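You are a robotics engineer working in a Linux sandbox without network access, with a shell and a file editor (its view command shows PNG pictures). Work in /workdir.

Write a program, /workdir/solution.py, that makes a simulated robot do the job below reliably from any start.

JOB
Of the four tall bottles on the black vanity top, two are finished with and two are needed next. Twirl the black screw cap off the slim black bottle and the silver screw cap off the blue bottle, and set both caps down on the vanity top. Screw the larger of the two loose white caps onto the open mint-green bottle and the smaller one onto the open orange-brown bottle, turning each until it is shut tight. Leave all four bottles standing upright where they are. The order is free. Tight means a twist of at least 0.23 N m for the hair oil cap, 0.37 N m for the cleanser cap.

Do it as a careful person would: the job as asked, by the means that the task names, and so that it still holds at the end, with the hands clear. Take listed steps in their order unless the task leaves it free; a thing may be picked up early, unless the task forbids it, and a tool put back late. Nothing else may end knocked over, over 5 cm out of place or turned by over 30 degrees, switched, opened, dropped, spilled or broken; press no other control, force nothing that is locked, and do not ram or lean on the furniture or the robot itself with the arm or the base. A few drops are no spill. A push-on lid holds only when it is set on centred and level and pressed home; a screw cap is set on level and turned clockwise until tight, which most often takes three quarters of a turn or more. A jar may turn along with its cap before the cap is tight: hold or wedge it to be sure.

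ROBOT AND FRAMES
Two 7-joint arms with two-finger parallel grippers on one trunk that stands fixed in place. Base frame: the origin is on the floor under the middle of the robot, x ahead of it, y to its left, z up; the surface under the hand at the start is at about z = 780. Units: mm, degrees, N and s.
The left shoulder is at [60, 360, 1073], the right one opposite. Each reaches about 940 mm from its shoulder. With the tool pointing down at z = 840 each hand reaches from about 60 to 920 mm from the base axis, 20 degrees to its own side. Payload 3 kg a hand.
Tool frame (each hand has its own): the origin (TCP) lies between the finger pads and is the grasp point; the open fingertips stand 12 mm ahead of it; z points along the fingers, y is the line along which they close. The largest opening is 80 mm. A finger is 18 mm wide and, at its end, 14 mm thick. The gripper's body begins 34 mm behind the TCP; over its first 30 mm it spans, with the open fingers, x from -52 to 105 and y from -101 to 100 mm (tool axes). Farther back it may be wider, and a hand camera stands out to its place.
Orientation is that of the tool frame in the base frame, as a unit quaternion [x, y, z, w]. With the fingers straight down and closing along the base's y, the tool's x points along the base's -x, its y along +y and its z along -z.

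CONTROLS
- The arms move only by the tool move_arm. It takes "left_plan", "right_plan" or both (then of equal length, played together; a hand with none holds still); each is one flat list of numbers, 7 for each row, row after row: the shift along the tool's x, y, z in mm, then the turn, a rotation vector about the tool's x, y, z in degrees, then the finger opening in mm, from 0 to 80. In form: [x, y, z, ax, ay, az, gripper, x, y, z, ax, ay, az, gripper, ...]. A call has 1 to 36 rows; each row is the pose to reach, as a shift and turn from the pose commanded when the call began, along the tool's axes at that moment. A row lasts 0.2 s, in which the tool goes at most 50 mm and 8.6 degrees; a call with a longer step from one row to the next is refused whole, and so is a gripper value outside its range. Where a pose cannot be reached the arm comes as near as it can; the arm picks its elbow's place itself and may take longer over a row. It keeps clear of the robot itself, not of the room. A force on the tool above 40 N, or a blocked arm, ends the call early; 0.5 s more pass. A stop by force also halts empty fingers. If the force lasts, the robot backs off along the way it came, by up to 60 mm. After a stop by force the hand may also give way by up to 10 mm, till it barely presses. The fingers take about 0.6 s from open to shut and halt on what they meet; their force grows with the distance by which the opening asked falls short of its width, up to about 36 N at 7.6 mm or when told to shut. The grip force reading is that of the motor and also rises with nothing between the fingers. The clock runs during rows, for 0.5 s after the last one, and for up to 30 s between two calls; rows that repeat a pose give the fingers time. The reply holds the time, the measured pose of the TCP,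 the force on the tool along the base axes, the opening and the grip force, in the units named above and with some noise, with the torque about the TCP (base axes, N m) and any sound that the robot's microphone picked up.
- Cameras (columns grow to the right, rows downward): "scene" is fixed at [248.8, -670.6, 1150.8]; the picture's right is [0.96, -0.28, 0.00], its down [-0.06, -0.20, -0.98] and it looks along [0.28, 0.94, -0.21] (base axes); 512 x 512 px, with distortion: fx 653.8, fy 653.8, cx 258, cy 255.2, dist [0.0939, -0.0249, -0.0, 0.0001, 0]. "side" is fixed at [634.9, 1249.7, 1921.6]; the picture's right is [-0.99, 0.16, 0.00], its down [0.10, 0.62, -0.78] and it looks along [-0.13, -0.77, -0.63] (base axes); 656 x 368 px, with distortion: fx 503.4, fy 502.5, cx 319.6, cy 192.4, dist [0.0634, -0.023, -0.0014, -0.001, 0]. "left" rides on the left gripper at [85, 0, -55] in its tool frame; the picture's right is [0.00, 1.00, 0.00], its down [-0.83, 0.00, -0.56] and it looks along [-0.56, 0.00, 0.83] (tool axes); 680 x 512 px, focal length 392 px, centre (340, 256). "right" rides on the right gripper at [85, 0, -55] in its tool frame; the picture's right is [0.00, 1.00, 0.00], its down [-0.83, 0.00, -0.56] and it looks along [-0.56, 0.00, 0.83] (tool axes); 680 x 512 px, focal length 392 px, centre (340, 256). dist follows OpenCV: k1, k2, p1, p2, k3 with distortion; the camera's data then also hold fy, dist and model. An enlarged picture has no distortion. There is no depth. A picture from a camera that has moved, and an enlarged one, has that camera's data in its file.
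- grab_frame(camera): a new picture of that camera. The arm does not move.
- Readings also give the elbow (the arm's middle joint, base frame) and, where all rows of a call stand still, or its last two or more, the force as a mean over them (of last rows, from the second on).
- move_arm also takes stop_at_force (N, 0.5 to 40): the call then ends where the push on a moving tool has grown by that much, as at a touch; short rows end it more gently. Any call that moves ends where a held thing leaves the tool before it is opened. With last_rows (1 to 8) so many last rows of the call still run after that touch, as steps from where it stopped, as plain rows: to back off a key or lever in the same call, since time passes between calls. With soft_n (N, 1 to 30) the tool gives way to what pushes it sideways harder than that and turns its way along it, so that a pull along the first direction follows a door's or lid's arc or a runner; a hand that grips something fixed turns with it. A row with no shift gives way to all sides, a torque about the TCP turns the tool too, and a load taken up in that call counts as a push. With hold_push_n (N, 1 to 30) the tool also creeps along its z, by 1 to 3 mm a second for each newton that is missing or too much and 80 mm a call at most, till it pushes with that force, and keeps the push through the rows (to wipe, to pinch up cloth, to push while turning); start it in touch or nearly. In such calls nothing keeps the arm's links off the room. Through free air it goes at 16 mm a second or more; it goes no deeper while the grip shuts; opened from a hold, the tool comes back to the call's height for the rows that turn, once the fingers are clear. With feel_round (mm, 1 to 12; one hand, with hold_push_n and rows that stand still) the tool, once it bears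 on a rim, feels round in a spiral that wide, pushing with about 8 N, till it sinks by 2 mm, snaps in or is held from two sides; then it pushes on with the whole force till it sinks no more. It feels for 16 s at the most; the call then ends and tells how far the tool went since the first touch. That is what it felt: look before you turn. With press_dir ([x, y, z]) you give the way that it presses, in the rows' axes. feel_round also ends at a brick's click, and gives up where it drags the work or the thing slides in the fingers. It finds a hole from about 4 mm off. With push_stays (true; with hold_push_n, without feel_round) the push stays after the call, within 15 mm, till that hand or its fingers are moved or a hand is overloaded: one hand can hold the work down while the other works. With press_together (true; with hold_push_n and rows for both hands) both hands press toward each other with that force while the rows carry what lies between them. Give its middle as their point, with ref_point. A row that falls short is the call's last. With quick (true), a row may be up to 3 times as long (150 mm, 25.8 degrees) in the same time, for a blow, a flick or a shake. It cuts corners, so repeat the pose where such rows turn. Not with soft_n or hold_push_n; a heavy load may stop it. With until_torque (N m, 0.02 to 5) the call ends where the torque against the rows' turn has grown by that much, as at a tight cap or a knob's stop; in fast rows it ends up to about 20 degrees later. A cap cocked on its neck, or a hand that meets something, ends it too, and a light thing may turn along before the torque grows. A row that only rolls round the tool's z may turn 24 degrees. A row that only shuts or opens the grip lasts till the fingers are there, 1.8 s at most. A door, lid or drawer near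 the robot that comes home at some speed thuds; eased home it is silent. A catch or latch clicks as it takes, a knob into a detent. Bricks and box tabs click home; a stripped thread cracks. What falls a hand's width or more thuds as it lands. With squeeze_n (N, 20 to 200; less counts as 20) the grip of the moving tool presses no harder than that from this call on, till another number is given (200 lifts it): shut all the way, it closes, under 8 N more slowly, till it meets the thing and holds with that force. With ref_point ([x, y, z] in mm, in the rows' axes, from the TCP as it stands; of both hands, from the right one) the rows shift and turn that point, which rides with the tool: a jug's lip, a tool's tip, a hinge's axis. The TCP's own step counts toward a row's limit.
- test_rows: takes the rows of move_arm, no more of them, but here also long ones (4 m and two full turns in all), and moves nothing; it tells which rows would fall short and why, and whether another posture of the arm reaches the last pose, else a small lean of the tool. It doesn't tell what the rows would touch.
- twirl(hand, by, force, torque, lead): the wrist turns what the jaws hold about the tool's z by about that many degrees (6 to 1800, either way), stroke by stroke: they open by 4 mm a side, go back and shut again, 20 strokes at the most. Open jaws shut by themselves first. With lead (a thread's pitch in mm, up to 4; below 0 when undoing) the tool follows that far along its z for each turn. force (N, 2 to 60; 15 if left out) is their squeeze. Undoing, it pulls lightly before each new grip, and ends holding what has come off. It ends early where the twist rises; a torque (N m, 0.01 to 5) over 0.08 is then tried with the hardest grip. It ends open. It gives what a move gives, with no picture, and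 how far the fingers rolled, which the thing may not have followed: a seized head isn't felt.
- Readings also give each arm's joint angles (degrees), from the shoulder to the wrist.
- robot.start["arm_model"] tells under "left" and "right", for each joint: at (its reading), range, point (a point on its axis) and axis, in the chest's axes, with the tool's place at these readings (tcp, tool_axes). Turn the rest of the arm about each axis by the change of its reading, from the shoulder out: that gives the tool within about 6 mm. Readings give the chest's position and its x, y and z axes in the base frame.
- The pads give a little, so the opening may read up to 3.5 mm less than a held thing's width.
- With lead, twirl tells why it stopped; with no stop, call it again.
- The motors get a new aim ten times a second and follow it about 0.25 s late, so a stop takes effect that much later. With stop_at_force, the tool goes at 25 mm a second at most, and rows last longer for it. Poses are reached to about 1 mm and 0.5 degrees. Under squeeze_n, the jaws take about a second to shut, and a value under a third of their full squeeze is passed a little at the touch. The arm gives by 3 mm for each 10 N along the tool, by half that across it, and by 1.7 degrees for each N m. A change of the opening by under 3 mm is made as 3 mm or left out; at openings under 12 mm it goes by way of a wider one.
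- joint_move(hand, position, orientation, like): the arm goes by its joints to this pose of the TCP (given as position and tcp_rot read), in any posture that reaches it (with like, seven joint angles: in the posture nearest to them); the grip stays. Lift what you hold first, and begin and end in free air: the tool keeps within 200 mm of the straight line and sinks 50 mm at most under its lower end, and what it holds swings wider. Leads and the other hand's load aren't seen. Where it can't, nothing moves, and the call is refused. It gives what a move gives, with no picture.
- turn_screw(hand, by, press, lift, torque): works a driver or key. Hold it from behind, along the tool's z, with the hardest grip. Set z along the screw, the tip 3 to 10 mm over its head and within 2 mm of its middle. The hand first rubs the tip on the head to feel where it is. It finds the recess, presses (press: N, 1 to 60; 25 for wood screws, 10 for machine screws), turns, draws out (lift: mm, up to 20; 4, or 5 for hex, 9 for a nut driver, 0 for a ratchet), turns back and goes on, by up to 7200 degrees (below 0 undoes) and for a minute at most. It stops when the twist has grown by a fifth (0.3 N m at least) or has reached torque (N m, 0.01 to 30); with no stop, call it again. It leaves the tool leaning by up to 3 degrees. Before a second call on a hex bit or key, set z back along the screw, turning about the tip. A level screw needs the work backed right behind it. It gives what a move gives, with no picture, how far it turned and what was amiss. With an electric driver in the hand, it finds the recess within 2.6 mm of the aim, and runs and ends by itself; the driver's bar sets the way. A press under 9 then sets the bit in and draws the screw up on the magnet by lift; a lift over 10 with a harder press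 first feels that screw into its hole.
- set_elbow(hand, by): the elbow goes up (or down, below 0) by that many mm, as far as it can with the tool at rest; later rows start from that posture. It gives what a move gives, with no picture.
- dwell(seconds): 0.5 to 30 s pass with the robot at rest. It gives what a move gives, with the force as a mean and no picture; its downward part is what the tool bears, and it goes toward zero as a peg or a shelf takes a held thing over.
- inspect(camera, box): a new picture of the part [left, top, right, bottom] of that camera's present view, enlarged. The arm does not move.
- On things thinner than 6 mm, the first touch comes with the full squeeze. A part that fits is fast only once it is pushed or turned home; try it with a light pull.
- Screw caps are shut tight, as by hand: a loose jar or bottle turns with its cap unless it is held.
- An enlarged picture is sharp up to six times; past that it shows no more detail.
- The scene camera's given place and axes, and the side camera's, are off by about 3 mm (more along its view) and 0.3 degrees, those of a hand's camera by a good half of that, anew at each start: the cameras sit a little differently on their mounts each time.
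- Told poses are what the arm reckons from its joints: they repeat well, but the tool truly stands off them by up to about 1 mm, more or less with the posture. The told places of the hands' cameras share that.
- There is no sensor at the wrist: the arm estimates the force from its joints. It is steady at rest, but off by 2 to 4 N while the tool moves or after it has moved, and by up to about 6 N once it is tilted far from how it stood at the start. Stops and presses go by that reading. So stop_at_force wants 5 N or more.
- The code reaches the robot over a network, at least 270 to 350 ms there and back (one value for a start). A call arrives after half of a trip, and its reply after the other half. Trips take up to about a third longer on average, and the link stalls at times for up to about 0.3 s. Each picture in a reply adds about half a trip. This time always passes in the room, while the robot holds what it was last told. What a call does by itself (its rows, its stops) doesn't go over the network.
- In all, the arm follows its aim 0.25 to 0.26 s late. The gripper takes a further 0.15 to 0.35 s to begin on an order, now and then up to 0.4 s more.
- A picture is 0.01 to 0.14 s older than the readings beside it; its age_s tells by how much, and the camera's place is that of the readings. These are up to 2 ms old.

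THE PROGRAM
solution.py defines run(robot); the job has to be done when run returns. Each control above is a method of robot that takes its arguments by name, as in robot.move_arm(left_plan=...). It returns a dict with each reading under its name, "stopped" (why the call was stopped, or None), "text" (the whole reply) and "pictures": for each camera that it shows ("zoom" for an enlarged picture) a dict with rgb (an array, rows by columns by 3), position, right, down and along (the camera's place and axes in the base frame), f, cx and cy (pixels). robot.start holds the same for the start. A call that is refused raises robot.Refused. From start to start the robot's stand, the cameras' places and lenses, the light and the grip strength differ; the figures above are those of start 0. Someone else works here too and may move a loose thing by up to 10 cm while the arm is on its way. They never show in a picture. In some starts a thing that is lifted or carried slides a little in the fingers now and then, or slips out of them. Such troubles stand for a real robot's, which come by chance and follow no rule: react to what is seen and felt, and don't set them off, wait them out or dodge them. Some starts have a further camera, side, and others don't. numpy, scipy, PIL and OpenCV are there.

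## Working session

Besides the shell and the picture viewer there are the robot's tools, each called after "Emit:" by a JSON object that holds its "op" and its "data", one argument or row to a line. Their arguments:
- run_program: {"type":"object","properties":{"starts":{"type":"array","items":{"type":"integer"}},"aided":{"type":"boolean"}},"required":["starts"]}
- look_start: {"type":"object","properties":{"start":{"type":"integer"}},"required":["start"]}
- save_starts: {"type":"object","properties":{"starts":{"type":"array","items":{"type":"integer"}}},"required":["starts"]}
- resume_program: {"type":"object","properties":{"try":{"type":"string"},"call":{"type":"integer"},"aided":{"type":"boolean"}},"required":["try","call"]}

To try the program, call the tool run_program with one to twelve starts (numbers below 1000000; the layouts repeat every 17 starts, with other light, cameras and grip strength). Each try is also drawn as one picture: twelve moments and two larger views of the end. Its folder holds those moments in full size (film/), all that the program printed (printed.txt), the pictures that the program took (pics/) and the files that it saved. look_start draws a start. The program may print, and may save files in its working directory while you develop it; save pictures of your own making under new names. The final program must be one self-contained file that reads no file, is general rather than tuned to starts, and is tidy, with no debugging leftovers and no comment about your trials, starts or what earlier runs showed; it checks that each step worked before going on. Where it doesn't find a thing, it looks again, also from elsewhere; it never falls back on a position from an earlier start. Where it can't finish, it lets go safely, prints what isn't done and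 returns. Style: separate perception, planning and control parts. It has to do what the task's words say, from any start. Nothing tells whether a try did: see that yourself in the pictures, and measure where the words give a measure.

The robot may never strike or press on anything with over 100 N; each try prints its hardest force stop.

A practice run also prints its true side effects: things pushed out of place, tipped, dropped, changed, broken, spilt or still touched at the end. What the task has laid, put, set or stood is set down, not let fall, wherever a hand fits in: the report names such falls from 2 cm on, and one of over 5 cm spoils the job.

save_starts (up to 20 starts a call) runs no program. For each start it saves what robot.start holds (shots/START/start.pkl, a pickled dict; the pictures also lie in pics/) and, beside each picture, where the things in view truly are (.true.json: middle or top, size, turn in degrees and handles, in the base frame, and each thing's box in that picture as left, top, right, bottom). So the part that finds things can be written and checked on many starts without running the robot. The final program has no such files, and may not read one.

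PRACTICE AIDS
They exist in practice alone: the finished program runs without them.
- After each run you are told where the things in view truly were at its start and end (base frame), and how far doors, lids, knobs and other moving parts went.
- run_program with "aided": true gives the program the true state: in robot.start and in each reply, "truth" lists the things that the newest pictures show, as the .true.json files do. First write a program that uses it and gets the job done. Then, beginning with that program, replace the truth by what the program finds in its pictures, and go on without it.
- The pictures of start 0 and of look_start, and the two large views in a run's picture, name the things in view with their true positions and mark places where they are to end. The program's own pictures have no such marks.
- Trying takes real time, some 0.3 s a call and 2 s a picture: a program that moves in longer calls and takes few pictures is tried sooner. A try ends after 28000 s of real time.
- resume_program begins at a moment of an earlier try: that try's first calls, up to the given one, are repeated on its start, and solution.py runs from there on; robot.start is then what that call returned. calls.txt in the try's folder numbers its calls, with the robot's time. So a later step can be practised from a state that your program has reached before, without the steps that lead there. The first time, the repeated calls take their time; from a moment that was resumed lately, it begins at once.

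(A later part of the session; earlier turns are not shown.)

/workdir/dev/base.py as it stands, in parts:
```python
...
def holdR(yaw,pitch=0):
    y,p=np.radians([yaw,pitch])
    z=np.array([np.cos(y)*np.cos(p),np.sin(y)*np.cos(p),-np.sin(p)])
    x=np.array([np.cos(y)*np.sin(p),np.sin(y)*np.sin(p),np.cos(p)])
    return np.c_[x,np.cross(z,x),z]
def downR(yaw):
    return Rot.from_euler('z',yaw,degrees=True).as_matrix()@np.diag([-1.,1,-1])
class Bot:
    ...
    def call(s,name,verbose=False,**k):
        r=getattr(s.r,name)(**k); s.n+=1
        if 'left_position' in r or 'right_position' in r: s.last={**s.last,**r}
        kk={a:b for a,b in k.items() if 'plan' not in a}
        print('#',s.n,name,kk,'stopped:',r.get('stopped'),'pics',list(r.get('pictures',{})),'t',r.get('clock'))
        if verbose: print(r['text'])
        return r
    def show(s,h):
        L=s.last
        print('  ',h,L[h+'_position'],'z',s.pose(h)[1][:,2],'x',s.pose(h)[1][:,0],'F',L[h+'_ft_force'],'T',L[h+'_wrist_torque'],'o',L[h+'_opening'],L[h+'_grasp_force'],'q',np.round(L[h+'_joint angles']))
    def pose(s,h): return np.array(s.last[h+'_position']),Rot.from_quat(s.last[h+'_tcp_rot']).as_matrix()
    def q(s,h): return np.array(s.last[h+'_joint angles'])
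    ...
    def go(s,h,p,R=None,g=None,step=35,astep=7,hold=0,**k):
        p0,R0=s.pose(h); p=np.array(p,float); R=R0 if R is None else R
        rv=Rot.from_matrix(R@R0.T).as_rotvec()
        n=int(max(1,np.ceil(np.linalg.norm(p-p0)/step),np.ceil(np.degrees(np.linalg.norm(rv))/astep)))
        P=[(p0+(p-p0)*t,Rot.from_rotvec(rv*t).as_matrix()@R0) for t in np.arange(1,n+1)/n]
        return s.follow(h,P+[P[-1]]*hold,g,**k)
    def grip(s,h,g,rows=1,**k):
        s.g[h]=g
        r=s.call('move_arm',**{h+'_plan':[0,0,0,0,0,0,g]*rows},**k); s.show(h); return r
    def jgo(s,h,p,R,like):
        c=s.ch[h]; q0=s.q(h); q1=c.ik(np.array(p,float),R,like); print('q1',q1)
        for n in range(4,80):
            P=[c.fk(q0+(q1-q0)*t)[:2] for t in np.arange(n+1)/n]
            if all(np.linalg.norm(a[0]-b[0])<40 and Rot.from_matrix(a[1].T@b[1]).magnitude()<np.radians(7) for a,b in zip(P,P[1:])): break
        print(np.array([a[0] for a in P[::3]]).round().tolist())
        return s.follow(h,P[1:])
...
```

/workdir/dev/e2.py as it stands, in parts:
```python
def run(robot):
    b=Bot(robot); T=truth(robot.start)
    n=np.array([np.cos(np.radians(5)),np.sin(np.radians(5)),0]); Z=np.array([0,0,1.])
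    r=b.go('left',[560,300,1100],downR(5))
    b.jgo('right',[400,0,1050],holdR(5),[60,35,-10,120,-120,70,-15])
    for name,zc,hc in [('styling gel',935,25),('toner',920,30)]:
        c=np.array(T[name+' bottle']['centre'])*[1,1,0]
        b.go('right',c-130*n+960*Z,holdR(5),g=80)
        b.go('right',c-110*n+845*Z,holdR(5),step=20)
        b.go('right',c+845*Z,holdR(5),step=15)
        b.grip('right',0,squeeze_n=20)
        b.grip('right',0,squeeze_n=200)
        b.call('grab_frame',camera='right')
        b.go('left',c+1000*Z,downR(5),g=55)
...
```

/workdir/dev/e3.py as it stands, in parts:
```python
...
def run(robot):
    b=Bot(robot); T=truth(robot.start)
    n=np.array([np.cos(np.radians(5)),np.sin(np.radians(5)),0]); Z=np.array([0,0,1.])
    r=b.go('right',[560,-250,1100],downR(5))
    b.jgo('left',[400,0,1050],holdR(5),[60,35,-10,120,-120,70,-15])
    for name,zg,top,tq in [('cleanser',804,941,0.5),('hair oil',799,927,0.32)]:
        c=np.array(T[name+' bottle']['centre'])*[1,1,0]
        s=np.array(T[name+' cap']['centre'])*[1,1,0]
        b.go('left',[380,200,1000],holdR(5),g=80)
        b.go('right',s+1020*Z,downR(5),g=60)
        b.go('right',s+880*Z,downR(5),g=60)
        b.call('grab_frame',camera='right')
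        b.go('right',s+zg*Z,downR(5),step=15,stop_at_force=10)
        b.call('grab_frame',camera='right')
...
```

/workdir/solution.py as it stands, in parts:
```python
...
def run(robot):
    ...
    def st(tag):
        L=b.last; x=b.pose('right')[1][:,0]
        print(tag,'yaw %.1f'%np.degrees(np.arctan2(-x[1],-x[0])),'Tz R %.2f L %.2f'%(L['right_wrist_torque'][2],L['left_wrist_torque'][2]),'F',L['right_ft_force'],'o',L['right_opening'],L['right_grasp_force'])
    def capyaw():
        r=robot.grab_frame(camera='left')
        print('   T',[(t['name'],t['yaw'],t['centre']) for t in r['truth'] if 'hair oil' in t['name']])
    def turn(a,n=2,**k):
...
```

View /workdir/v/a.png

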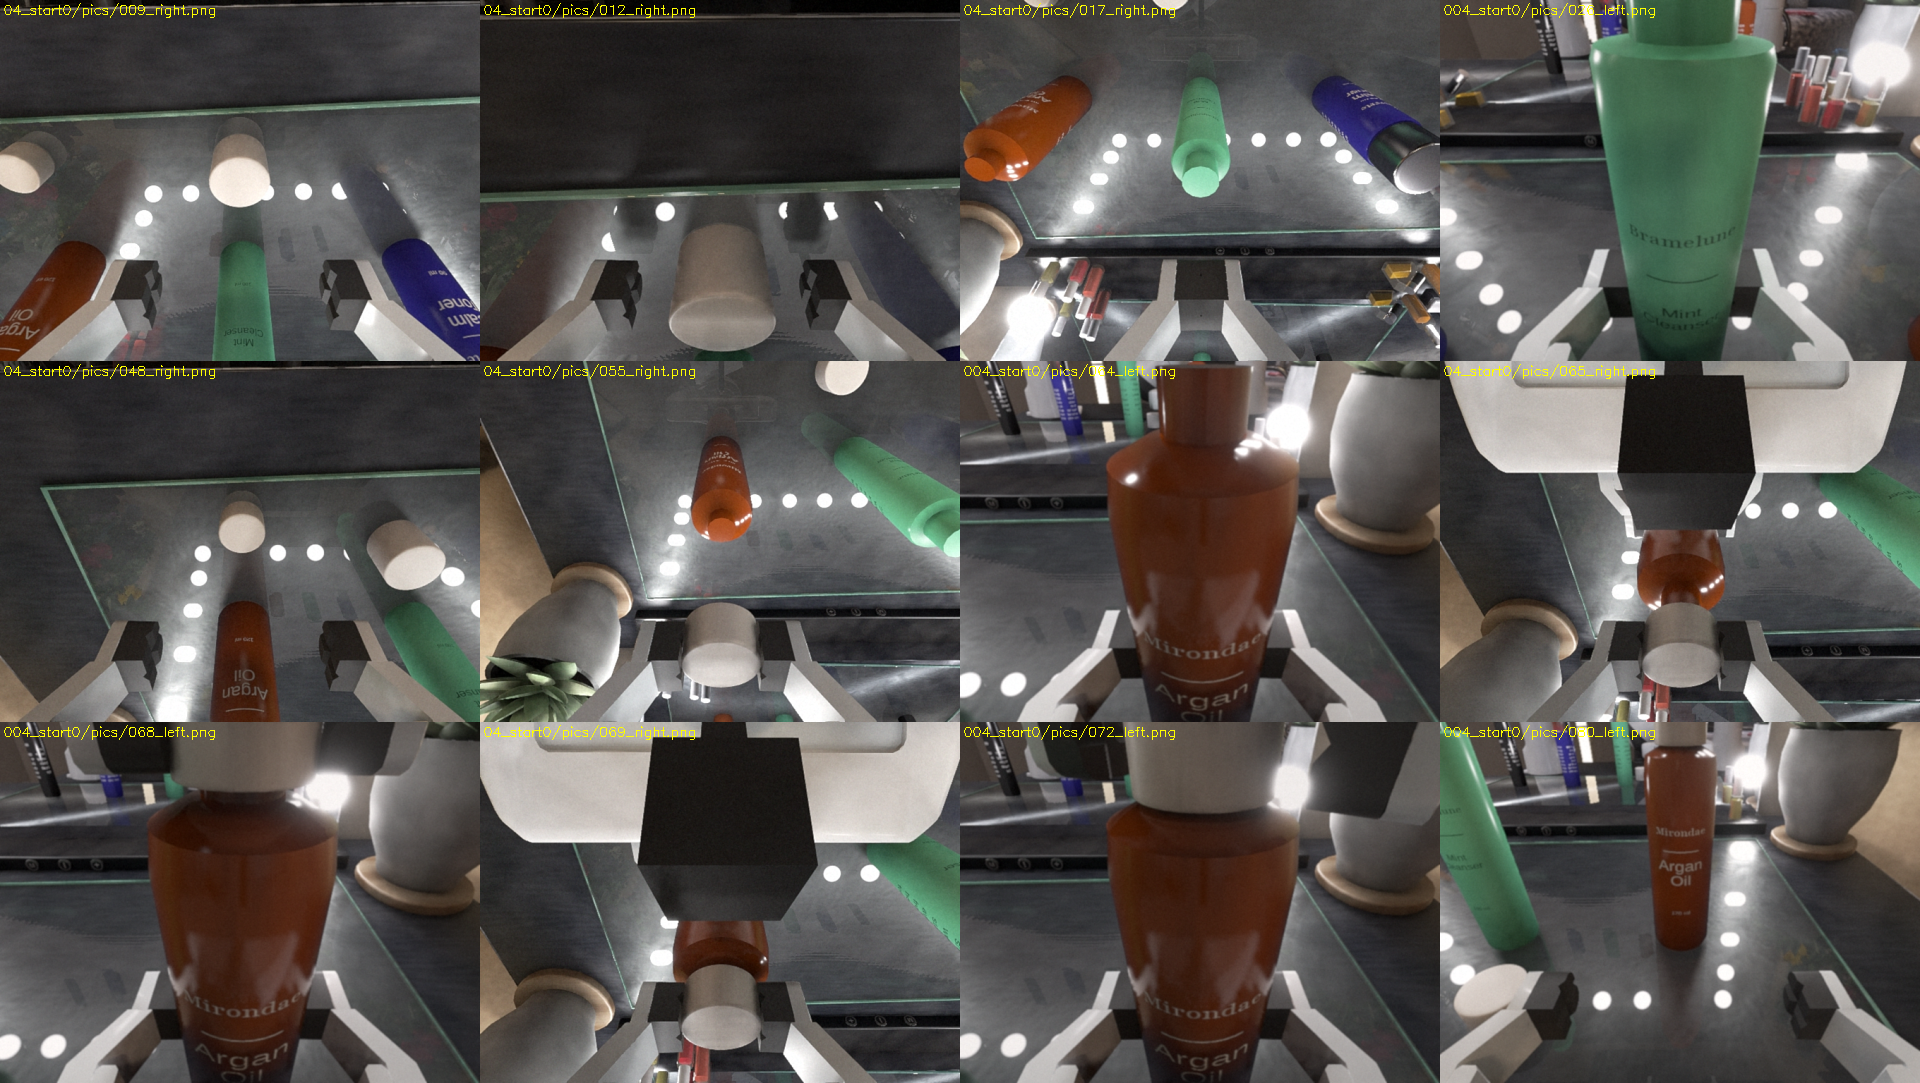

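```bash
cd /workdir/dev; cat > e5.py <<'E'
Z=np.array([0,0,1.])
KEYS=['styling gel','toner','cleanser','hair oil']
def run(robot):
    b=Bot(robot); W={}; lab=open('labels.jsonl','w'); rs=np.random.RandomState(int(robot.start['left_position'][0]*10))
    _call=b.call
    def note(r):
        for t in r.get('truth',[]):
            if any(t['name'].startswith(k) for k in KEYS):
                o=W.get(t['name'])
                if o and 'bottle' in t['name'] and np.linalg.norm(np.subtract(o['centre'],t['centre']))>2.5: print('!! MOVED',t['name'],o['centre'],t['centre'],t['tilt'])
                if o and 'cap' in t['name'] and o['centre'][2]<803 and t['centre'][2]<803 and np.linalg.norm(np.subtract(o['centre'],t['centre']))>4: print('!! MOVED',t['name'],o['centre'],t['centre'],t['tilt'])
                W[t['name']]=t
    def see(cam,tag):
        r=robot.grab_frame(camera=cam); b.n+=1; note(r)
        lab.write(json.dumps({'cam':cam,'tag':tag,'truth':[t for t in r['truth'] if any(t['name'].startswith(k) for k in KEYS)],'pose':{h:[b.last[h+'_position'],b.last[h+'_tcp_rot'],b.last[h+'_opening']] for h in('left','right')}})+'\n'); lab.flush()
    def xy(nm): return np.array(W[nm]['centre'])*[1,1,0]
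    def inhand(h,nm,tag):
        see(h,tag+':'+nm); p,R=b.pose(h); print('!! inhand',tag,nm,R.T@(np.array(W[nm]['centre'])-p),'tilt',W[nm]['tilt'],'o',b.last[h+'_opening'],'at',W[nm]['centre'])
    def brief(r): print('!! >>',' | '.join(l for l in r['text'].split('\n') if not l.startswith(('left_','right_','chest','clock','left j','right j'))))
    note(robot.start)
    b.go('left',[470,150,1130],downR(0)); b.go('right',[470,-150,1130],downR(0))
    see('left','survey'); see('right','survey')
    d=xy('styling gel bottle')-xy('hair oil bottle'); d/=np.linalg.norm(d); n=np.array([d[1],-d[0],0]); yaw=np.degrees(np.arctan2(n[1],n[0]))
    RD=downR(yaw); RH=holdR(yaw); LIKE=[50,10,10,140,-118,72,-22]
    def hold(h,nm,z):
        b.go(h,xy(nm)-170*n+(z+130)*Z,RH,g=80); see(h,'far:'+nm)
        b.go(h,xy(nm)-110*n+z*Z,RH,step=25); see(h,'mid:'+nm)
        b.go(h,xy(nm)-45*n+z*Z,RH,step=15); see(h,'near:'+nm)
        b.go(h,xy(nm)+z*Z,RH,step=10); see(h,'at:'+nm)
        b.grip(h,0,rows=8,squeeze_n=200)
    def unhold(h,nm):
        b.grip(h,80); p,R=b.pose(h)
        b.go(h,p-110*n,step=15); see(h,'after:'+nm); b.go(h,p-150*n+130*Z)
    def park(h,y):
        b.go(h,[480,y,1030],RH)
    b.go('right',[520,-300,1130],RD)
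    b.jgo('left',[450,60,1090],RH,LIKE)
    for name,zg,top,tq,zh in [('cleanser',804,941,0.52,860),('hair oil',799,927,0.35,845)]:
        cap=name+' cap'; bot=name+' bottle'
        for attempt in range(3):
            park('left',xy(cap)[1]+235)
            b.go('right',xy(cap)+1020*Z,RD,g=60); see('right','high:'+cap)
            if W[cap]['tilt']>10 or W[cap]['centre'][2]>803 or W[cap]['centre'][2]<780: print('!! cannot',W[cap]); break
            if min(np.linalg.norm(xy(cap)-xy(k+' bottle')) for k in KEYS)<76: print('!! too near',W[cap]); break
            b.go('right',xy(cap)+1000*Z,RD)
            b.go('right',xy(cap)+870*Z,RD); see('right','low:'+cap)
            if min(np.linalg.norm(xy(cap)-xy(k+' bottle')) for k in KEYS)<76: print('!! too near',W[cap]); b.go('right',b.pose('right')[0]*[1,1,0]+1020*Z); break
            b.go('right',xy(cap)+840*Z,RD)
            b.go('right',xy(cap)+zg*Z,RD,step=10,stop_at_force=10); see('right','at:'+cap)
            b.grip('right',0); inhand('right',cap,'gripped')
            r=b.go('right',b.pose('right')[0]*[1,1,0]+1000*Z,RD,step=20)
            if not r['stopped']: r=b.go('right',xy(bot)+1000*Z,RD,step=20)
            if r['stopped']: print('!! lost',r['stopped'],b.pose('right')[0])
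            inhand('right',cap,'lifted')
            if b.last['right_opening']<15:
                b.go('right',[500,b.pose('right')[0][1],1080],RD,g=60); see('right','lost:'+cap); print('!! fell',W[cap]); continue
            hold('left',bot,zh)
            c=b.pose('left')[0]*[1,1,0]; a=rs.uniform(0,6.28); off=rs.uniform(0,3.5)*np.array([np.cos(a),np.sin(a),0])
            b.go('right',c+off+(top+zg-785+6)*Z,RD,step=15); inhand('right',cap,'over'); see('left','over:'+cap)
            r=b.go('right',c+off+(top+zg-785-22)*Z,RD,step=2,stop_at_force=6)
            print('!! seat',name,'off',off,np.linalg.norm(off),'depth',top+zg-785-b.pose('right')[0][2],r['stopped'],b.last['right_ft_force'])
            inhand('right',cap,'seated'); see('left','seated:'+cap)
            if b.last['right_opening']>15:
                r=b.call('twirl',hand='right',by=900,force=20,lead=2.5,torque=tq); brief(r); b.show('right')
            see('left','tight:'+cap); print('!! end',W[cap]['centre'],W[cap]['tilt'],W[bot]['centre'],W[bot]['yaw'],'yaw0',yaw-90)
            b.grip('right',60); b.go('right',b.pose('right')[0]+70*Z,step=15); b.go('right',xy(bot)+1060*Z,RD)
            unhold('left',bot); break
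    b.go('right',[520,-300,1130],RD); b.go('left',[450,60,1090],RH)
    b.jgo('left',[520,300,1130],RD,[6,-15,8,130,2,66,12])
    b.jgo('right',[450,-60,1090],RH,LIKE)
    for name,zc,hc,zh in [('styling gel',935,25,852),('toner',921,30,845)]:
        cap=name+' cap'; bot=name+' bottle'
        b.go('left',xy(bot)+1100*Z,RD,g=55)
        hold('right',bot,zh); c=b.pose('right')[0]*[1,1,0]
        b.go('left',c+990*Z,RD); see('left','high:'+cap)
        b.go('left',c+zc*Z,RD,step=10,stop_at_force=10)
        r=b.call('twirl',hand='left',by=-1080,force=40,lead=-2.5,torque=1.0); brief(r); b.g['left']=0
        r=b.go('left',b.pose('left')[0]+25*Z,step=8); inhand('left',cap,'lifted'); see('right','open:'+bot)
        if not r['stopped']: r=b.go('left',c+1000*Z,RD,step=20)
        unhold('right',bot); park('right',c[1]-240)
        s=c-90*n
        if not r['stopped']: r=b.go('left',s+1000*Z,RD,step=20)
        if not r['stopped']: r=b.go('left',s+(785+hc+5)*Z,RD,step=20)
        if r['stopped']: print('!! lost',r['stopped'],b.pose('left')[0])
        inhand('left',cap,'low')
        if b.last['left_opening']>15: b.go('left',s+797*Z,RD,step=3,stop_at_force=6)
        b.grip('left',60); b.go('left',b.pose('left')[0]*[1,1,0]+1020*Z); b.go('left',s+1050*Z,RD); see('left','put:'+cap); print('!! put',W[cap]['centre'],W[cap]['tilt'])
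    b.go('left',[520,300,1130],RD)
E
cat base.py e5.py > ../solution.py
```

```text
(no output)
```

Emit:
{"op": "run_program", "data": {
  "starts": [1,2,3,4],
  "aided": true
}}

```text
start 1: the program ran to its end; ended at 393 s after 167 calls; force stops 0; side effects: none; picture: runs/006_start1/film.png
truly, at the start (base frame, mm): styling gel bottle middle [625.0, 113.0, 861.0], turned -95.0 degrees; toner bottle middle [615.0, -17.0, 851.0], turned -95.0 degrees; cleanser bottle middle [604.0, -146.0, 863.0], turned -95.0 degrees; hair oil bottle middle [594.0, -276.0, 856.0], turned -95.0 degrees; styling gel cap middle [625.0, 113.0, 932.0], turned -95.0 degrees; toner cap middle [615.0, -17.0, 914.0], turned -95.0 degrees; buffing brush middle [859.0, 298.0, 1224.0], turned -95.0 degrees; liner brush middle [862.0, 335.0, 1223.0], turned -95.0 degrees; brush holder middle [896.0, 298.0, 1183.0], turned -95.0 degrees; trinket box lid middle [894.0, 284.0, 1029.0], turned to -0.0 degrees (shut 0.0, open 95.0); rose hair clip middle [780.0, -628.0, 1163.0], turned -138.0 degrees; brow pencil cap middle [889.0, 327.0, 1063.0], turned -95.0 degrees; trinket box middle [894.0, 284.0, 996.0], turned -95.0 degrees; lily hair clip middle [747.0, -664.0, 1095.0], turned -138.0 degrees; rose hair clip middle [812.0, -597.0, 1259.0], turned -138.0 degrees; lip gloss cap middle [907.0, 333.0, 1069.0], turned -95.0 degrees
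truly, at the end (base frame, mm): styling gel bottle middle [625.0, 113.0, 861.0], turned -95.0 degrees; toner bottle middle [615.0, -17.0, 851.0], turned -95.0 degrees; cleanser bottle middle [605.0, -146.0, 863.0], turned -94.0 degrees; hair oil bottle middle [594.0, -276.0, 856.0], turned -95.0 degrees; hair oil cap middle [594.0, -276.0, 924.0], turned -1.0 degrees; cleanser cap middle [605.0, -146.0, 937.0], turned -65.0 degrees; toner cap middle [526.0, -9.0, 800.0], turned 86.0 degrees; glass plate middle [646.0, -89.0, 782.0], turned -93.0 degrees; buffing brush middle [859.0, 298.0, 1224.0], turned -95.0 degrees; liner brush middle [862.0, 335.0, 1223.0], turned -95.0 degrees; end vanity drawer middle [570.0, -299.0, 682.0], slid to 0.0 (shut 0.0, open 281.0); brow pencil cap middle [889.0, 327.0, 1063.0], turned -95.0 degrees; styling gel cap middle [536.0, 120.0, 797.0], turned -94.0 degrees; brush holder middle [896.0, 298.0, 1183.0], turned -95.0 degrees; eyeshadow brush middle [886.0, 337.0, 1238.0], turned -95.0 degrees; powder brush middle [881.0, 265.0, 1232.0], turned -95.0 degrees
truly, parts that move: trinket box lid turns from 0 (shut) to 95 (open) degrees: -0 at the start, -0 to -0 on the way, -0 at the end; wide vanity drawer slides from 0 (shut) to 281 (open) mm: 24 at the start, 24 to 24 on the way, 24 at the end; blush palette lid turns from 0 (shut) to 130 (open) degrees: -0 at the start, -0 to -0 on the way, -0 at the end; contour palette lid turns from 0 (shut) to 130 (open) degrees: -0 at the start, -0 to -0 on the way, -0 at the end; end vanity drawer slides from 0 (shut) to 281 (open) mm: 0 at the start, 0 to 0 on the way, 0 at the end; mirror dimmer key slides from 0 (shut) to 2 (open) mm: -0 at the start, -0 to -0 on the way, -0 at the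 end; mirror power key slides from 0 (shut) to 2 (open) mm: -0 at the start, -0 to -0 on the way, -0 at the end; mirror colour key slides from 0 (shut) to 2 (open) mm: -0 at the start, -0 to -0 on the way, -0 at the end
 [0. 0. 1.] F [-1.8, 0.0, -2.0] T [-0.06, -0.42, 0.11] o 79.9 0.0 q [  17.   45.   27.  120. -141.   88.  -26.]
# 155 move_arm {} stopped: None pics [] t 371.1
   right [505.2, -8.0, 844.9] z [ 1.   -0.08  0.  ] x [0. 0. 1.] F [-1.2, 0.8, -1.6] T [-0.07, -0.42, -0.06] o 79.9 0.0 q [  21.   41.   32.  133. -132.   99.  -22.]
# 157 move_arm {} stopped: None pics [] t 373.5
   right [465.4, -4.5, 975.1] z [ 1.   -0.08  0.  ] x [0. 0. 1.] F [-3.9, 1.8, -1.9] T [-0.04, -0.51, -0.05] o 79.9 0.1 q [  16.   16.   44.  143. -119.   88.  -27.]
# 158 move_arm {} stopped: None pics [] t 376.7
   right [479.5, -255.9, 1029.7] z [ 1.   -0.08  0.  ] x [-0. -0.  1.] F [-4.3, -1.4, -0.9] T [-0.17, -0.34, 0.27] o 79.9 0.0 q [  -1.  -24.   28.  169. -145.   57.   -8.]
# 159 move_arm {} stopped: None pics [] t 378.7
   left [525.1, -9.6, 999.7] z [-0.  0. -1.] x [-1.    0.08  0.  ] F [1.0, -0.7, 0.0] T [-0.07, 0.05, 0.1] o 35.1 30.9 q [ 30.  12.   9. 114.  -2.  54.  35.]
# 160 move_arm {} stopped: None pics [] t 381.4
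   left [526.5, -10.1, 820.7] z [ 0. -0. -1.] x [-1.    0.08 -0.  ] F [0.4, -0.2, -0.2] T [-0.12, 0.12, 0.22] o 35.1 30.7 q [ 31.  30.   7. 117.  -7.  33.  38.]
!! inhand low toner cap [-0.46  0.15  6.7 ] tilt 0 o 35.1 at [527.0, -10.0, 814.0]
# 162 move_arm {'stop_at_force': 6} stopped: stopped in row 7 (left hand): the force on the tool changed by as much as was asked; the commanded pose now lies on the row's line, as far along as the tool got pics [] t 384.3
   left [525.9, -9.1, 807.0] z [ 0. -0. -1.] x [-1.    0.08 -0.  ] F [0.5, -0.3, 2.0] T [-0.16, 0.21, 0.16] o 35.1 30.8 q [ 31.  32.   7. 117.  -7.  31.  38.]
# 163 move_arm {} stopped: None pics [] t 385.7
   left [525.9, -9.2, 807.0] z [ 0. -0. -1.] x [-1.    0.08 -0.  ] F [1.0, -0.8, 0.5] T [-0.13, 0.13, 0.16] o 59.9 0.0 q [ 32.  32.   7. 117.  -7.  31.  39.]
# 164 move_arm {} stopped: None pics [] t 388.0
   left [527.3, -9.9, 1019.5] z [-0.  0. -1.] x [-1.    0.07  0.  ] F [1.4, -0.6, -0.5] T [-0.14, 0.33, 0.04] o 59.9 0.0 q [ 29.  11.   9. 112.  -2.  57.  36.]
# 165 move_arm {} stopped: None pics [] t 389.1
   left [525.2, -9.9, 1049.7] z [-0.  0. -1.] x [-1.    0.08  0.  ] F [0.0, -1.9, -1.1] T [-0.06, 0.02, 0.23] o 59.9 0.0 q [ 29.   9.  10. 110.  -2.  61.  35.]
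!! put [526.0, -9.0, 800.0] 0
# 167 move_arm {} stopped: None pics [] t 392.4
   left [519.2, 299.7, 1131.1] z [ 0. -0. -1.] x [-1.    0.08 -0.  ] F [0.7, -1.5, -0.6] T [-0.07, 0.02, 0.07] o 59.9 0.0 q [ 14. -17.  -6. 128.  -2.  69.   4.]

start 2: the program ran to its end; ended at 392 s after 152 calls; force stops 0; side effects: none; picture: runs/006_start2/film.png
truly, at the start (base frame, mm): styling gel bottle middle [615.0, 113.0, 861.0], turned -97.0 degrees; toner bottle middle [600.0, -16.0, 851.0], turned -97.0 degrees; cleanser bottle middle [585.0, -146.0, 863.0], turned -97.0 degrees; hair oil bottle middle [570.0, -275.0, 856.0], turned -97.0 degrees; styling gel cap middle [615.0, 113.0, 932.0], turned -97.0 degrees; toner cap middle [600.0, -16.0, 914.0], turned -97.0 degrees; trinket box middle [891.0, 274.0, 996.0], turned -97.0 degrees; serum cap middle [853.0, 256.0, 906.0], turned -97.0 degrees; cuticle oil cap middle [867.0, 152.0, 864.0], turned -97.0 degrees; brush holder middle [892.0, 288.0, 1183.0], turned -97.0 degrees; buffing brush middle [856.0, 289.0, 1224.0], turned -97.0 degrees; rose hair clip middle [743.0, -634.0, 1163.0], turned -140.0 degrees; powder brush middle [876.0, 255.0, 1232.0], turned -97.0 degrees; rose hair clip middle [775.0, -604.0, 1259.0], turned -140.0 degrees; lily hair clip middle [827.0, -568.0, 1105.0], turned -140.0 degrees; blush brush middle [903.0, 273.0, 1228.0], turned -97.0 degrees
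truly, at the end (base frame, mm): styling gel bottle middle [615.0, 113.0, 861.0], turned -97.0 degrees; toner bottle middle [600.0, -16.0, 851.0], turned -97.0 degrees; cleanser bottle middle [585.0, -147.0, 863.0], turned -97.0 degrees; hair oil bottle middle [570.0, -275.0, 856.0], turned -96.0 degrees; hair oil cap middle [565.0, -275.0, 929.0], turned 83.0 degrees; cleanser cap middle [585.0, -147.0, 937.0], turned -61.0 degrees; glass plate middle [629.0, -90.0, 782.0], turned -95.0 degrees; toner cap middle [511.0, -6.0, 800.0], turned -97.0 degrees; buffing brush middle [856.0, 289.0, 1224.0], turned -97.0 degrees; end vanity drawer middle [545.0, -297.0, 682.0], slid to 0.0 (shut 0.0, open 281.0); potted succulent middle [742.0, -480.0, 880.0], turned -97.0 degrees; brush holder middle [892.0, 288.0, 1183.0], turned -97.0 degrees; styling gel cap middle [526.0, 123.0, 797.0], turned 83.0 degrees; cherry lip oil cap middle [800.0, -343.0, 848.0], turned -97.0 degrees; powder brush middle [876.0, 255.0, 1232.0], turned -97.0 degrees; coral lip oil cap middle [819.0, -328.0, 861.0], turned -97.0 degrees
truly, parts that move: claw clip jaw turns from 0 (shut) to 38 (open) degrees: -0 at the start, -0 to -0 on the way, -0 at the end; wide vanity drawer slides from 0 (shut) to 281 (open) mm: 24 at the start, 24 to 24 on the way, 24 at the end; blush palette lid turns from 0 (shut) to 130 (open) degrees: -0 at the start, -0 to -0 on the way, -0 at the end; contour palette lid turns from 0 (shut) to 130 (open) degrees: -0 at the start, -0 to -0 on the way, -0 at the end; end vanity drawer slides from 0 (shut) to 281 (open) mm: 0 at the start, 0 to 0 on the way, 0 at the end; mirror dimmer key slides from 0 (shut) to 2 (open) mm: -0 at the start, -0 to -0 on the way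, -0 at the end; mirror power key slides from 0 (shut) to 2 (open) mm: -0 at the start, -0 to -0 on the way, -0 at the end; mirror colour key slides from 0 (shut) to 2 (open) mm: -0 at the start, -0 to -0 on the way, -0 at the end
 -0.  ] x [0. 0. 1.] F [-0.8, 0.7, 2.4] T [0.08, -0.01, -0.03] o 80.0 0.0 q [  26.   42.   20.  121. -134.   87.  -23.]
# 140 move_arm {} stopped: None pics [] t 371.4
   right [490.0, -2.8, 845.5] z [ 0.99 -0.12 -0.  ] x [0. 0. 1.] F [0.6, 0.5, 2.8] T [-0.02, 0.12, -0.1] o 80.0 0.0 q [  31.   39.   26.  132. -124.   97.  -19.]
# 142 move_arm {} stopped: None pics [] t 373.7
   right [451.4, 0.6, 975.1] z [ 0.99 -0.12 -0.  ] x [0. 0. 1.] F [-0.7, -0.5, 2.1] T [-0.04, 0.0, 0.14] o 80.0 0.1 q [  29.   15.   34.  142. -113.   88.  -27.]
# 143 move_arm {} stopped: None pics [] t 376.1
   right [480.0, -256.0, 1030.5] z [ 0.99 -0.11  0.  ] x [-0.  0.  1.] F [-1.7, 0.9, 3.0] T [-0.03, 0.17, -0.08] o 80.0 0.1 q [  11.  -22.   16.  169. -143.   60.  -14.]
# 144 move_arm {} stopped: None pics [] t 378.0
   left [510.4, -4.7, 999.4] z [ 0.    0.01 -1.  ] x [-0.99  0.11  0.  ] F [1.1, -0.2, -1.8] T [0.0, 0.24, -0.04] o 35.0 39.6 q [ 30.  10.   9. 117.  -2.  54.  34.]
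# 145 move_arm {} stopped: None pics [] t 380.7
   left [511.0, -6.1, 820.2] z [ 0. -0. -1.] x [-0.99  0.12 -0.  ] F [0.5, 0.1, -0.9] T [-0.12, 0.25, -0.04] o 35.0 39.6 q [ 31.  29.   7. 120.  -7.  32.  37.]
!! inhand low toner cap [-0.1  -0.89  7.2 ] tilt 1 o 35.0 at [511.0, -7.0, 813.0]
# 147 move_arm {'stop_at_force': 6} stopped: stopped in row 7 (left hand): the force on the tool changed by as much as was asked; the commanded pose now lies on the row's line, as far along as the tool got pics [] t 383.5
   left [511.2, -6.5, 807.1] z [-0. -0. -1.] x [-0.99  0.12 -0.  ] F [-0.4, 0.0, -1.1] T [0.1, 0.0, 0.01] o 35.0 40.4 q [ 32.  30.   7. 120.  -7.  30.  37.]
# 148 move_arm {} stopped: None pics [] t 385.0
   left [511.0, -6.0, 807.1] z [-0. -0. -1.] x [-0.99  0.11 -0.  ] F [-1.7, 0.4, -0.6] T [-0.1, 0.1, -0.02] o 60.0 0.0 q [ 32.  30.   7. 120.  -7.  30.  37.]
# 149 move_arm {} stopped: None pics [] t 387.3
   left [510.9, -5.9, 1020.1] z [-0. -0. -1.] x [-0.99  0.11 -0.  ] F [-0.8, -1.9, -0.4] T [0.11, 0.04, 0.07] o 60.0 0.1 q [ 29.   9.  10. 116.  -2.  56.  34.]
# 150 move_arm {} stopped: None pics [] t 388.4
   left [510.5, -4.8, 1049.3] z [-0. -0. -1.] x [-0.99  0.11 -0.  ] F [-0.8, -1.8, -0.2] T [0.17, 0.08, 0.0] o 60.0 0.0 q [ 29.   7.  10. 114.  -1.  60.  33.]
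!! put [511.0, -6.0, 800.0] 0
# 152 move_arm {} stopped: None pics [] t 391.7
   left [520.6, 299.2, 1131.0] z [ 0.  0. -1.] x [-0.99  0.12  0.  ] F [-1.1, -0.7, -0.3] T [0.03, -0.04, 0.0] o 60.0 0.0 q [ 14. -17.  -6. 128.  -2.  69.   2.]

start 3: the program ran to its end; ended at 363 s after 152 calls; force stops 0; side effects: none; picture: runs/006_start3/film.png
truly, at the start (base frame, mm): styling gel bottle middle [596.0, 167.0, 861.0], turned -96.0 degrees; toner bottle middle [583.0, 38.0, 851.0], turned -96.0 degrees; cleanser bottle middle [569.0, -92.0, 863.0], turned -96.0 degrees; hair oil bottle middle [556.0, -221.0, 856.0], turned -96.0 degrees; styling gel cap middle [596.0, 167.0, 932.0], turned -96.0 degrees; trinket box lid middle [870.0, 331.0, 1029.0], turned to -0.0 degrees (shut 0.0, open 95.0); brow pencil cap middle [865.0, 374.0, 1063.0], turned -96.0 degrees; trinket box middle [870.0, 331.0, 996.0], turned -96.0 degrees; toner cap middle [583.0, 38.0, 914.0], turned -96.0 degrees; serum cap middle [833.0, 313.0, 906.0], turned -96.0 degrees; brow pencil middle [868.0, 404.0, 1021.0], turned -96.0 degrees; rose hair clip middle [733.0, -578.0, 1163.0], turned -139.0 degrees; lily hair clip middle [699.0, -613.0, 1095.0], turned -139.0 degrees; pencil tub middle [880.0, 427.0, 1007.0], turned -96.0 degrees; night cream cap middle [842.0, 362.0, 891.0], turned -96.0 degrees; cuticle oil cap middle [848.0, 209.0, 864.0], turned -96.0 degrees
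truly, at the end (base frame, mm): styling gel bottle middle [596.0, 168.0, 861.0], turned -96.0 degrees; toner bottle middle [583.0, 38.0, 851.0], turned -96.0 degrees; cleanser bottle middle [570.0, -92.0, 863.0], turned -96.0 degrees; hair oil bottle middle [556.0, -221.0, 856.0], turned -96.0 degrees; hair oil cap middle [556.0, -221.0, 924.0], turned -71.0 degrees; cleanser cap middle [570.0, -92.0, 937.0], turned -60.0 degrees; glass plate middle [612.0, -36.0, 782.0], turned -94.0 degrees; toner cap middle [493.0, 47.0, 800.0], turned -96.0 degrees; styling gel cap middle [507.0, 177.0, 797.0], turned 84.0 degrees; end vanity drawer middle [531.0, -244.0, 682.0], slid to 0.0 (shut 0.0, open 281.0); potted succulent middle [731.0, -425.0, 880.0], turned -96.0 degrees; trinket box lid middle [870.0, 331.0, 1029.0], turned to -0.0 degrees (shut 0.0, open 95.0); cherry lip oil cap middle [787.0, -287.0, 848.0], turned -96.0 degrees; coral lip oil cap middle [806.0, -271.0, 861.0], turned -96.0 degrees; lemon lip oil cap middle [785.0, -327.0, 847.0], turned -96.0 degrees; trinket box middle [870.0, 331.0, 996.0], turned -96.0 degrees
truly, parts that move: trinket box lid turns from 0 (shut) to 95 (open) degrees: -0 at the start, -0 to -0 on the way, -0 at the end; wide vanity drawer slides from 0 (shut) to 281 (open) mm: 24 at the start, 24 to 24 on the way, 24 at the end; end vanity drawer slides from 0 (shut) to 281 (open) mm: 0 at the start, 0 to 0 on the way, 0 at the end; contour palette lid turns from 0 (shut) to 130 (open) degrees: -0 at the start, -0 to -0 on the way, -0 at the end; mirror dimmer key slides from 0 (shut) to 2 (open) mm: -0 at the start, -0 to -0 on the way, -0 at the end; mirror power key slides from 0 (shut) to 2 (open) mm: -0 at the start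, -0 to -0 on the way, -0 at the end; mirror colour key slides from 0 (shut) to 2 (open) mm: -0 at the start, -0 to -0 on the way, -0 at the end; stool lid turns from 0 (shut) to 100 (open) degrees: -0 at the start, -0 to -0 on the way, -0 at the end
.] F [0.3, -2.5, -0.1] T [-0.21, -0.12, -0.02] o 79.7 0.1 q [  27.   46.   26.  116. -132.   90.  -27.]
# 140 move_arm {} stopped: None pics [] t 342.1
   right [473.2, 48.9, 845.8] z [ 0.99 -0.1  -0.  ] x [-0. -0.  1.] F [1.4, -1.8, 0.3] T [-0.17, -0.23, -0.19] o 79.7 0.1 q [  32.   43.   31.  126. -123.  100.  -23.]
# 142 move_arm {} stopped: None pics [] t 344.3
   right [433.3, 53.3, 974.6] z [ 0.99 -0.1  -0.  ] x [ 0. -0.  1.] F [-1.0, -0.7, -1.4] T [-0.21, -0.26, -0.37] o 79.7 0.0 q [  28.   22.   41.  135. -112.   94.  -31.]
# 143 move_arm {} stopped: None pics [] t 346.9
   right [479.1, -202.5, 1030.8] z [ 0.99 -0.1  -0.  ] x [ 0. -0.  1.] F [-1.2, -1.9, -0.5] T [-0.05, -0.15, -0.23] o 79.7 0.0 q [  10.  -18.   26.  165. -133.   62.  -17.]
# 144 move_arm {} stopped: None pics [] t 348.7
   left [492.6, 47.0, 999.3] z [ 0.  0. -1.] x [-0.99  0.1  -0.  ] F [1.0, 0.3, 1.5] T [-0.03, 0.13, 0.04] o 35.1 42.9 q [ 26.   2.  10. 127.  -1.  51.  31.]
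# 145 move_arm {} stopped: None pics [] t 351.3
   left [492.6, 47.4, 819.7] z [ 0.  0. -1.] x [-0.99  0.1  -0.  ] F [1.4, -1.4, 0.9] T [0.05, 0.13, 0.11] o 35.1 43.4 q [ 27.  23.   8. 130.  -7.  27.  35.]
!! inhand low toner cap [0.67 0.5  7.7 ] tilt 1 o 35.1 at [492.0, 48.0, 812.0]
# 147 move_arm {'stop_at_force': 6} stopped: stopped in row 6 (left hand): the force on the tool changed by as much as was asked; the commanded pose now lies on the row's line, as far along as the tool got pics [] t 354.0
   left [492.7, 46.7, 808.0] z [ 0.  0. -1.] x [-0.99  0.1  -0.  ] F [1.3, -1.2, 1.0] T [0.16, 0.12, 0.07] o 35.1 43.4 q [ 28.  25.   8. 130.  -8.  26.  36.]
# 148 move_arm {} stopped: None pics [] t 355.4
   left [492.8, 46.8, 807.9] z [ 0.  0. -1.] x [-0.99  0.1  -0.  ] F [1.2, -1.2, 1.0] T [0.18, 0.09, 0.06] o 59.9 0.1 q [ 28.  25.   8. 130.  -8.  26.  36.]
# 149 move_arm {} stopped: None pics [] t 357.6
   left [494.3, 48.0, 1021.0] z [ 0.  0. -1.] x [-0.99  0.1  -0.  ] F [-0.1, -0.5, 0.1] T [0.13, -0.06, 0.12] o 59.9 0.0 q [ 25.   1.  11. 125.  -0.  54.  30.]
# 150 move_arm {} stopped: None pics [] t 358.7
   left [493.4, 46.7, 1048.4] z [-0.01 -0.   -1.  ] x [-0.99  0.1   0.01] F [0.9, 0.3, 0.6] T [-0.04, 0.07, -0.05] o 59.9 0.0 q [ 25.  -1.  11. 123.   0.  58.  30.]
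!! put [493.0, 47.0, 800.0] 0
# 152 move_arm {} stopped: None pics [] t 362.4
   left [519.0, 299.3, 1130.5] z [ 0.01 -0.   -1.  ] x [-1.    0.1  -0.01] F [0.8, -0.4, 1.7] T [0.07, 0.17, -0.02] o 59.9 0.1 q [ 12. -17.  -4. 128.  -1.  68.   3.]

start 4: the program ran to its end; ended at 404 s after 152 calls; force stops 0; side effects: none; picture: runs/006_start4/film.png
truly, at the start (base frame, mm): styling gel bottle middle [587.0, 209.0, 861.0], turned -85.0 degrees; toner bottle middle [598.0, 79.0, 851.0], turned -85.0 degrees; cleanser bottle middle [610.0, -50.0, 863.0], turned -85.0 degrees; hair oil bottle middle [621.0, -180.0, 856.0], turned -85.0 degrees; styling gel cap middle [587.0, 209.0, 932.0], turned -85.0 degrees; toner cap middle [598.0, 79.0, 914.0], turned -85.0 degrees; serum cap middle [791.0, 398.0, 906.0], turned -85.0 degrees; trinket box middle [824.0, 423.0, 996.0], turned -85.0 degrees; cuticle oil cap middle [826.0, 299.0, 864.0], turned -85.0 degrees; hair oil cap middle [532.0, -188.0, 793.0], turned -85.0 degrees; potted succulent middle [832.0, -346.0, 880.0], turned -85.0 degrees; cuticle oil bottle middle [826.0, 299.0, 834.0], turned -85.0 degrees; wedge perfume bottle middle [831.0, 258.0, 822.0], turned -85.0 degrees; serum bottle middle [791.0, 398.0, 857.0], turned -85.0 degrees; glass plate middle [641.0, 13.0, 782.0], turned -83.0 degrees; night cream cap middle [791.0, 448.0, 891.0], turned -85.0 degrees
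truly, at the end (base frame, mm): styling gel bottle middle [587.0, 209.0, 861.0], turned -85.0 degrees; toner bottle middle [600.0, 79.0, 851.0], turned -85.0 degrees; cleanser bottle middle [612.0, -49.0, 863.0], turned -85.0 degrees; hair oil bottle middle [621.0, -180.0, 856.0], turned -85.0 degrees; hair oil cap middle [621.0, -180.0, 924.0], turned -121.0 degrees; cleanser cap middle [612.0, -49.0, 937.0], turned 20.0 degrees; toner cap middle [507.0, 72.0, 800.0], turned 120.0 degrees; glass plate middle [642.0, 13.0, 782.0], turned -83.0 degrees; styling gel cap middle [497.0, 201.0, 797.0], turned -85.0 degrees; trinket box middle [824.0, 423.0, 996.0], turned -85.0 degrees; serum cap middle [791.0, 398.0, 906.0], turned -85.0 degrees; end vanity drawer middle [601.0, -206.0, 682.0], slid to 0.0 (shut 0.0, open 281.0); night cream cap middle [791.0, 448.0, 891.0], turned -85.0 degrees; cosmetics rack middle [817.0, 531.0, 1025.0], turned -85.0 degrees; dahlia hair clip middle [487.0, -491.0, 796.0], turned -128.0 degrees; serum bottle middle [791.0, 398.0, 857.0], turned -85.0 degrees
truly, parts that move: wide vanity drawer slides from 0 (shut) to 281 (open) mm: 24 at the start, 24 to 24 on the way, 24 at the end; blush palette lid turns from 0 (shut) to 130 (open) degrees: -0 at the start, -0 to -0 on the way, -0 at the end; contour palette lid turns from 0 (shut) to 130 (open) degrees: -0 at the start, -0 to -0 on the way, -0 at the end; end vanity drawer slides from 0 (shut) to 281 (open) mm: 0 at the start, 0 to 0 on the way, 0 at the end; mirror dimmer key slides from 0 (shut) to 2 (open) mm: -0 at the start, -0 to -0 on the way, -0 at the end; mirror power key slides from 0 (shut) to 2 (open) mm: -0 at the start, -0 to -0 on the way, -0 at the end; mirror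 colour key slides from 0 (shut) to 2 (open) mm: -0 at the start, -0 to -0 on the way, -0 at the end; lash case lid turns from 0 (shut) to 100 (open) degrees: -0 at the start, -0 to -0 on the way, -0 at the end
 -0.  ] x [0. 0. 1.] F [-0.4, 1.1, 1.2] T [-0.11, 0.32, -0.31] o 79.9 0.1 q [  45.   44.    5.  111. -134.   74.  -20.]
# 140 move_arm {} stopped: None pics [] t 383.7
   right [489.6, 69.6, 844.7] z [ 1.    0.09 -0.  ] x [ 0. -0.  1.] F [-0.1, 0.3, -0.4] T [-0.17, 0.32, -0.21] o 79.9 0.1 q [  51.   38.    9.  126. -127.   84.  -17.]
# 142 move_arm {} stopped: None pics [] t 386.7
   right [449.8, 67.2, 975.2] z [ 1.    0.09 -0.  ] x [0. 0. 1.] F [-0.6, -1.1, 0.1] T [-0.2, 0.28, -0.08] o 79.9 0.0 q [  51.   16.   12.  137. -120.   78.  -26.]
# 143 move_arm {} stopped: None pics [] t 389.0
   right [479.8, -161.3, 1029.4] z [ 1.    0.09 -0.  ] x [0. 0. 1.] F [-1.0, -0.2, 1.3] T [-0.09, 0.27, -0.14] o 79.9 0.0 q [  36.  -16.   -0.  164. -146.   63.  -17.]
# 144 move_arm {} stopped: None pics [] t 390.8
   left [509.2, 71.4, 999.4] z [ 0.  0. -1.] x [-1.   -0.08 -0.  ] F [1.1, 1.1, -1.7] T [-0.15, 0.14, 0.23] o 34.7 40.2 q [ 24.   2.   9. 127.  -0.  51.  38.]
# 145 move_arm {} stopped: None pics [] t 393.5
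   left [510.7, 71.4, 821.3] z [ 0. -0. -1.] x [-1.   -0.08 -0.  ] F [0.1, 0.5, -0.6] T [-0.11, 0.07, 0.21] o 34.7 39.6 q [ 25.  23.   7. 130.  -6.  27.  42.]
!! inhand low toner cap [3.65 0.93 8.29] tilt 1 o 34.7 at [507.0, 72.0, 813.0]
# 147 move_arm {'stop_at_force': 6} stopped: stopped in row 7 (left hand): the force on the tool changed by as much as was asked; the commanded pose now lies on the row's line, as far along as the tool got pics [] t 396.3
   left [510.7, 71.9, 808.5] z [ 0. -0. -1.] x [-1.   -0.08  0.  ] F [0.7, 1.1, -0.5] T [-0.19, -0.02, 0.1] o 34.7 39.8 q [ 25.  25.   6. 130.  -6.  26.  42.]
# 148 move_arm {} stopped: None pics [] t 397.8
   left [510.7, 71.9, 808.4] z [ 0. -0. -1.] x [-1.   -0.08  0.  ] F [0.8, 1.2, -0.2] T [-0.2, 0.01, 0.11] o 59.6 0.0 q [ 25.  25.   6. 130.  -6.  26.  42.]
# 149 move_arm {} stopped: None pics [] t 400.1
   left [510.3, 71.3, 1020.1] z [ 0. -0. -1.] x [-1.   -0.08  0.  ] F [-0.5, 1.2, -0.1] T [-0.23, -0.08, 0.14] o 59.6 0.0 q [ 23.   1.   9. 125.  -0.  54.  38.]
# 150 move_arm {} stopped: None pics [] t 401.2
   left [509.2, 71.3, 1049.8] z [ 0.  0. -1.] x [-1.   -0.09 -0.  ] F [0.2, 1.4, -1.3] T [-0.23, -0.01, 0.13] o 59.6 0.1 q [ 23.  -1.   9. 123.   0.  58.  38.]
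!! put [507.0, 72.0, 800.0] 0
# 152 move_arm {} stopped: None pics [] t 404.0
   left [520.2, 299.6, 1131.3] z [-0. -0. -1.] x [-1.   -0.09  0.  ] F [-0.2, 1.4, -1.8] T [-0.08, -0.14, 0.21] o 59.6 0.1 q [ 12. -17.  -4. 128.  -1.  69.  14.]
```

```bash
cd /workdir; ls runs; df -h . | tail -1
```

```text
002_start0
003_start0
004_start0
005_start0
006_start1
006_start2
006_start3
006_start4
/dev/vda        252G  1.6G   80G   2% /
```

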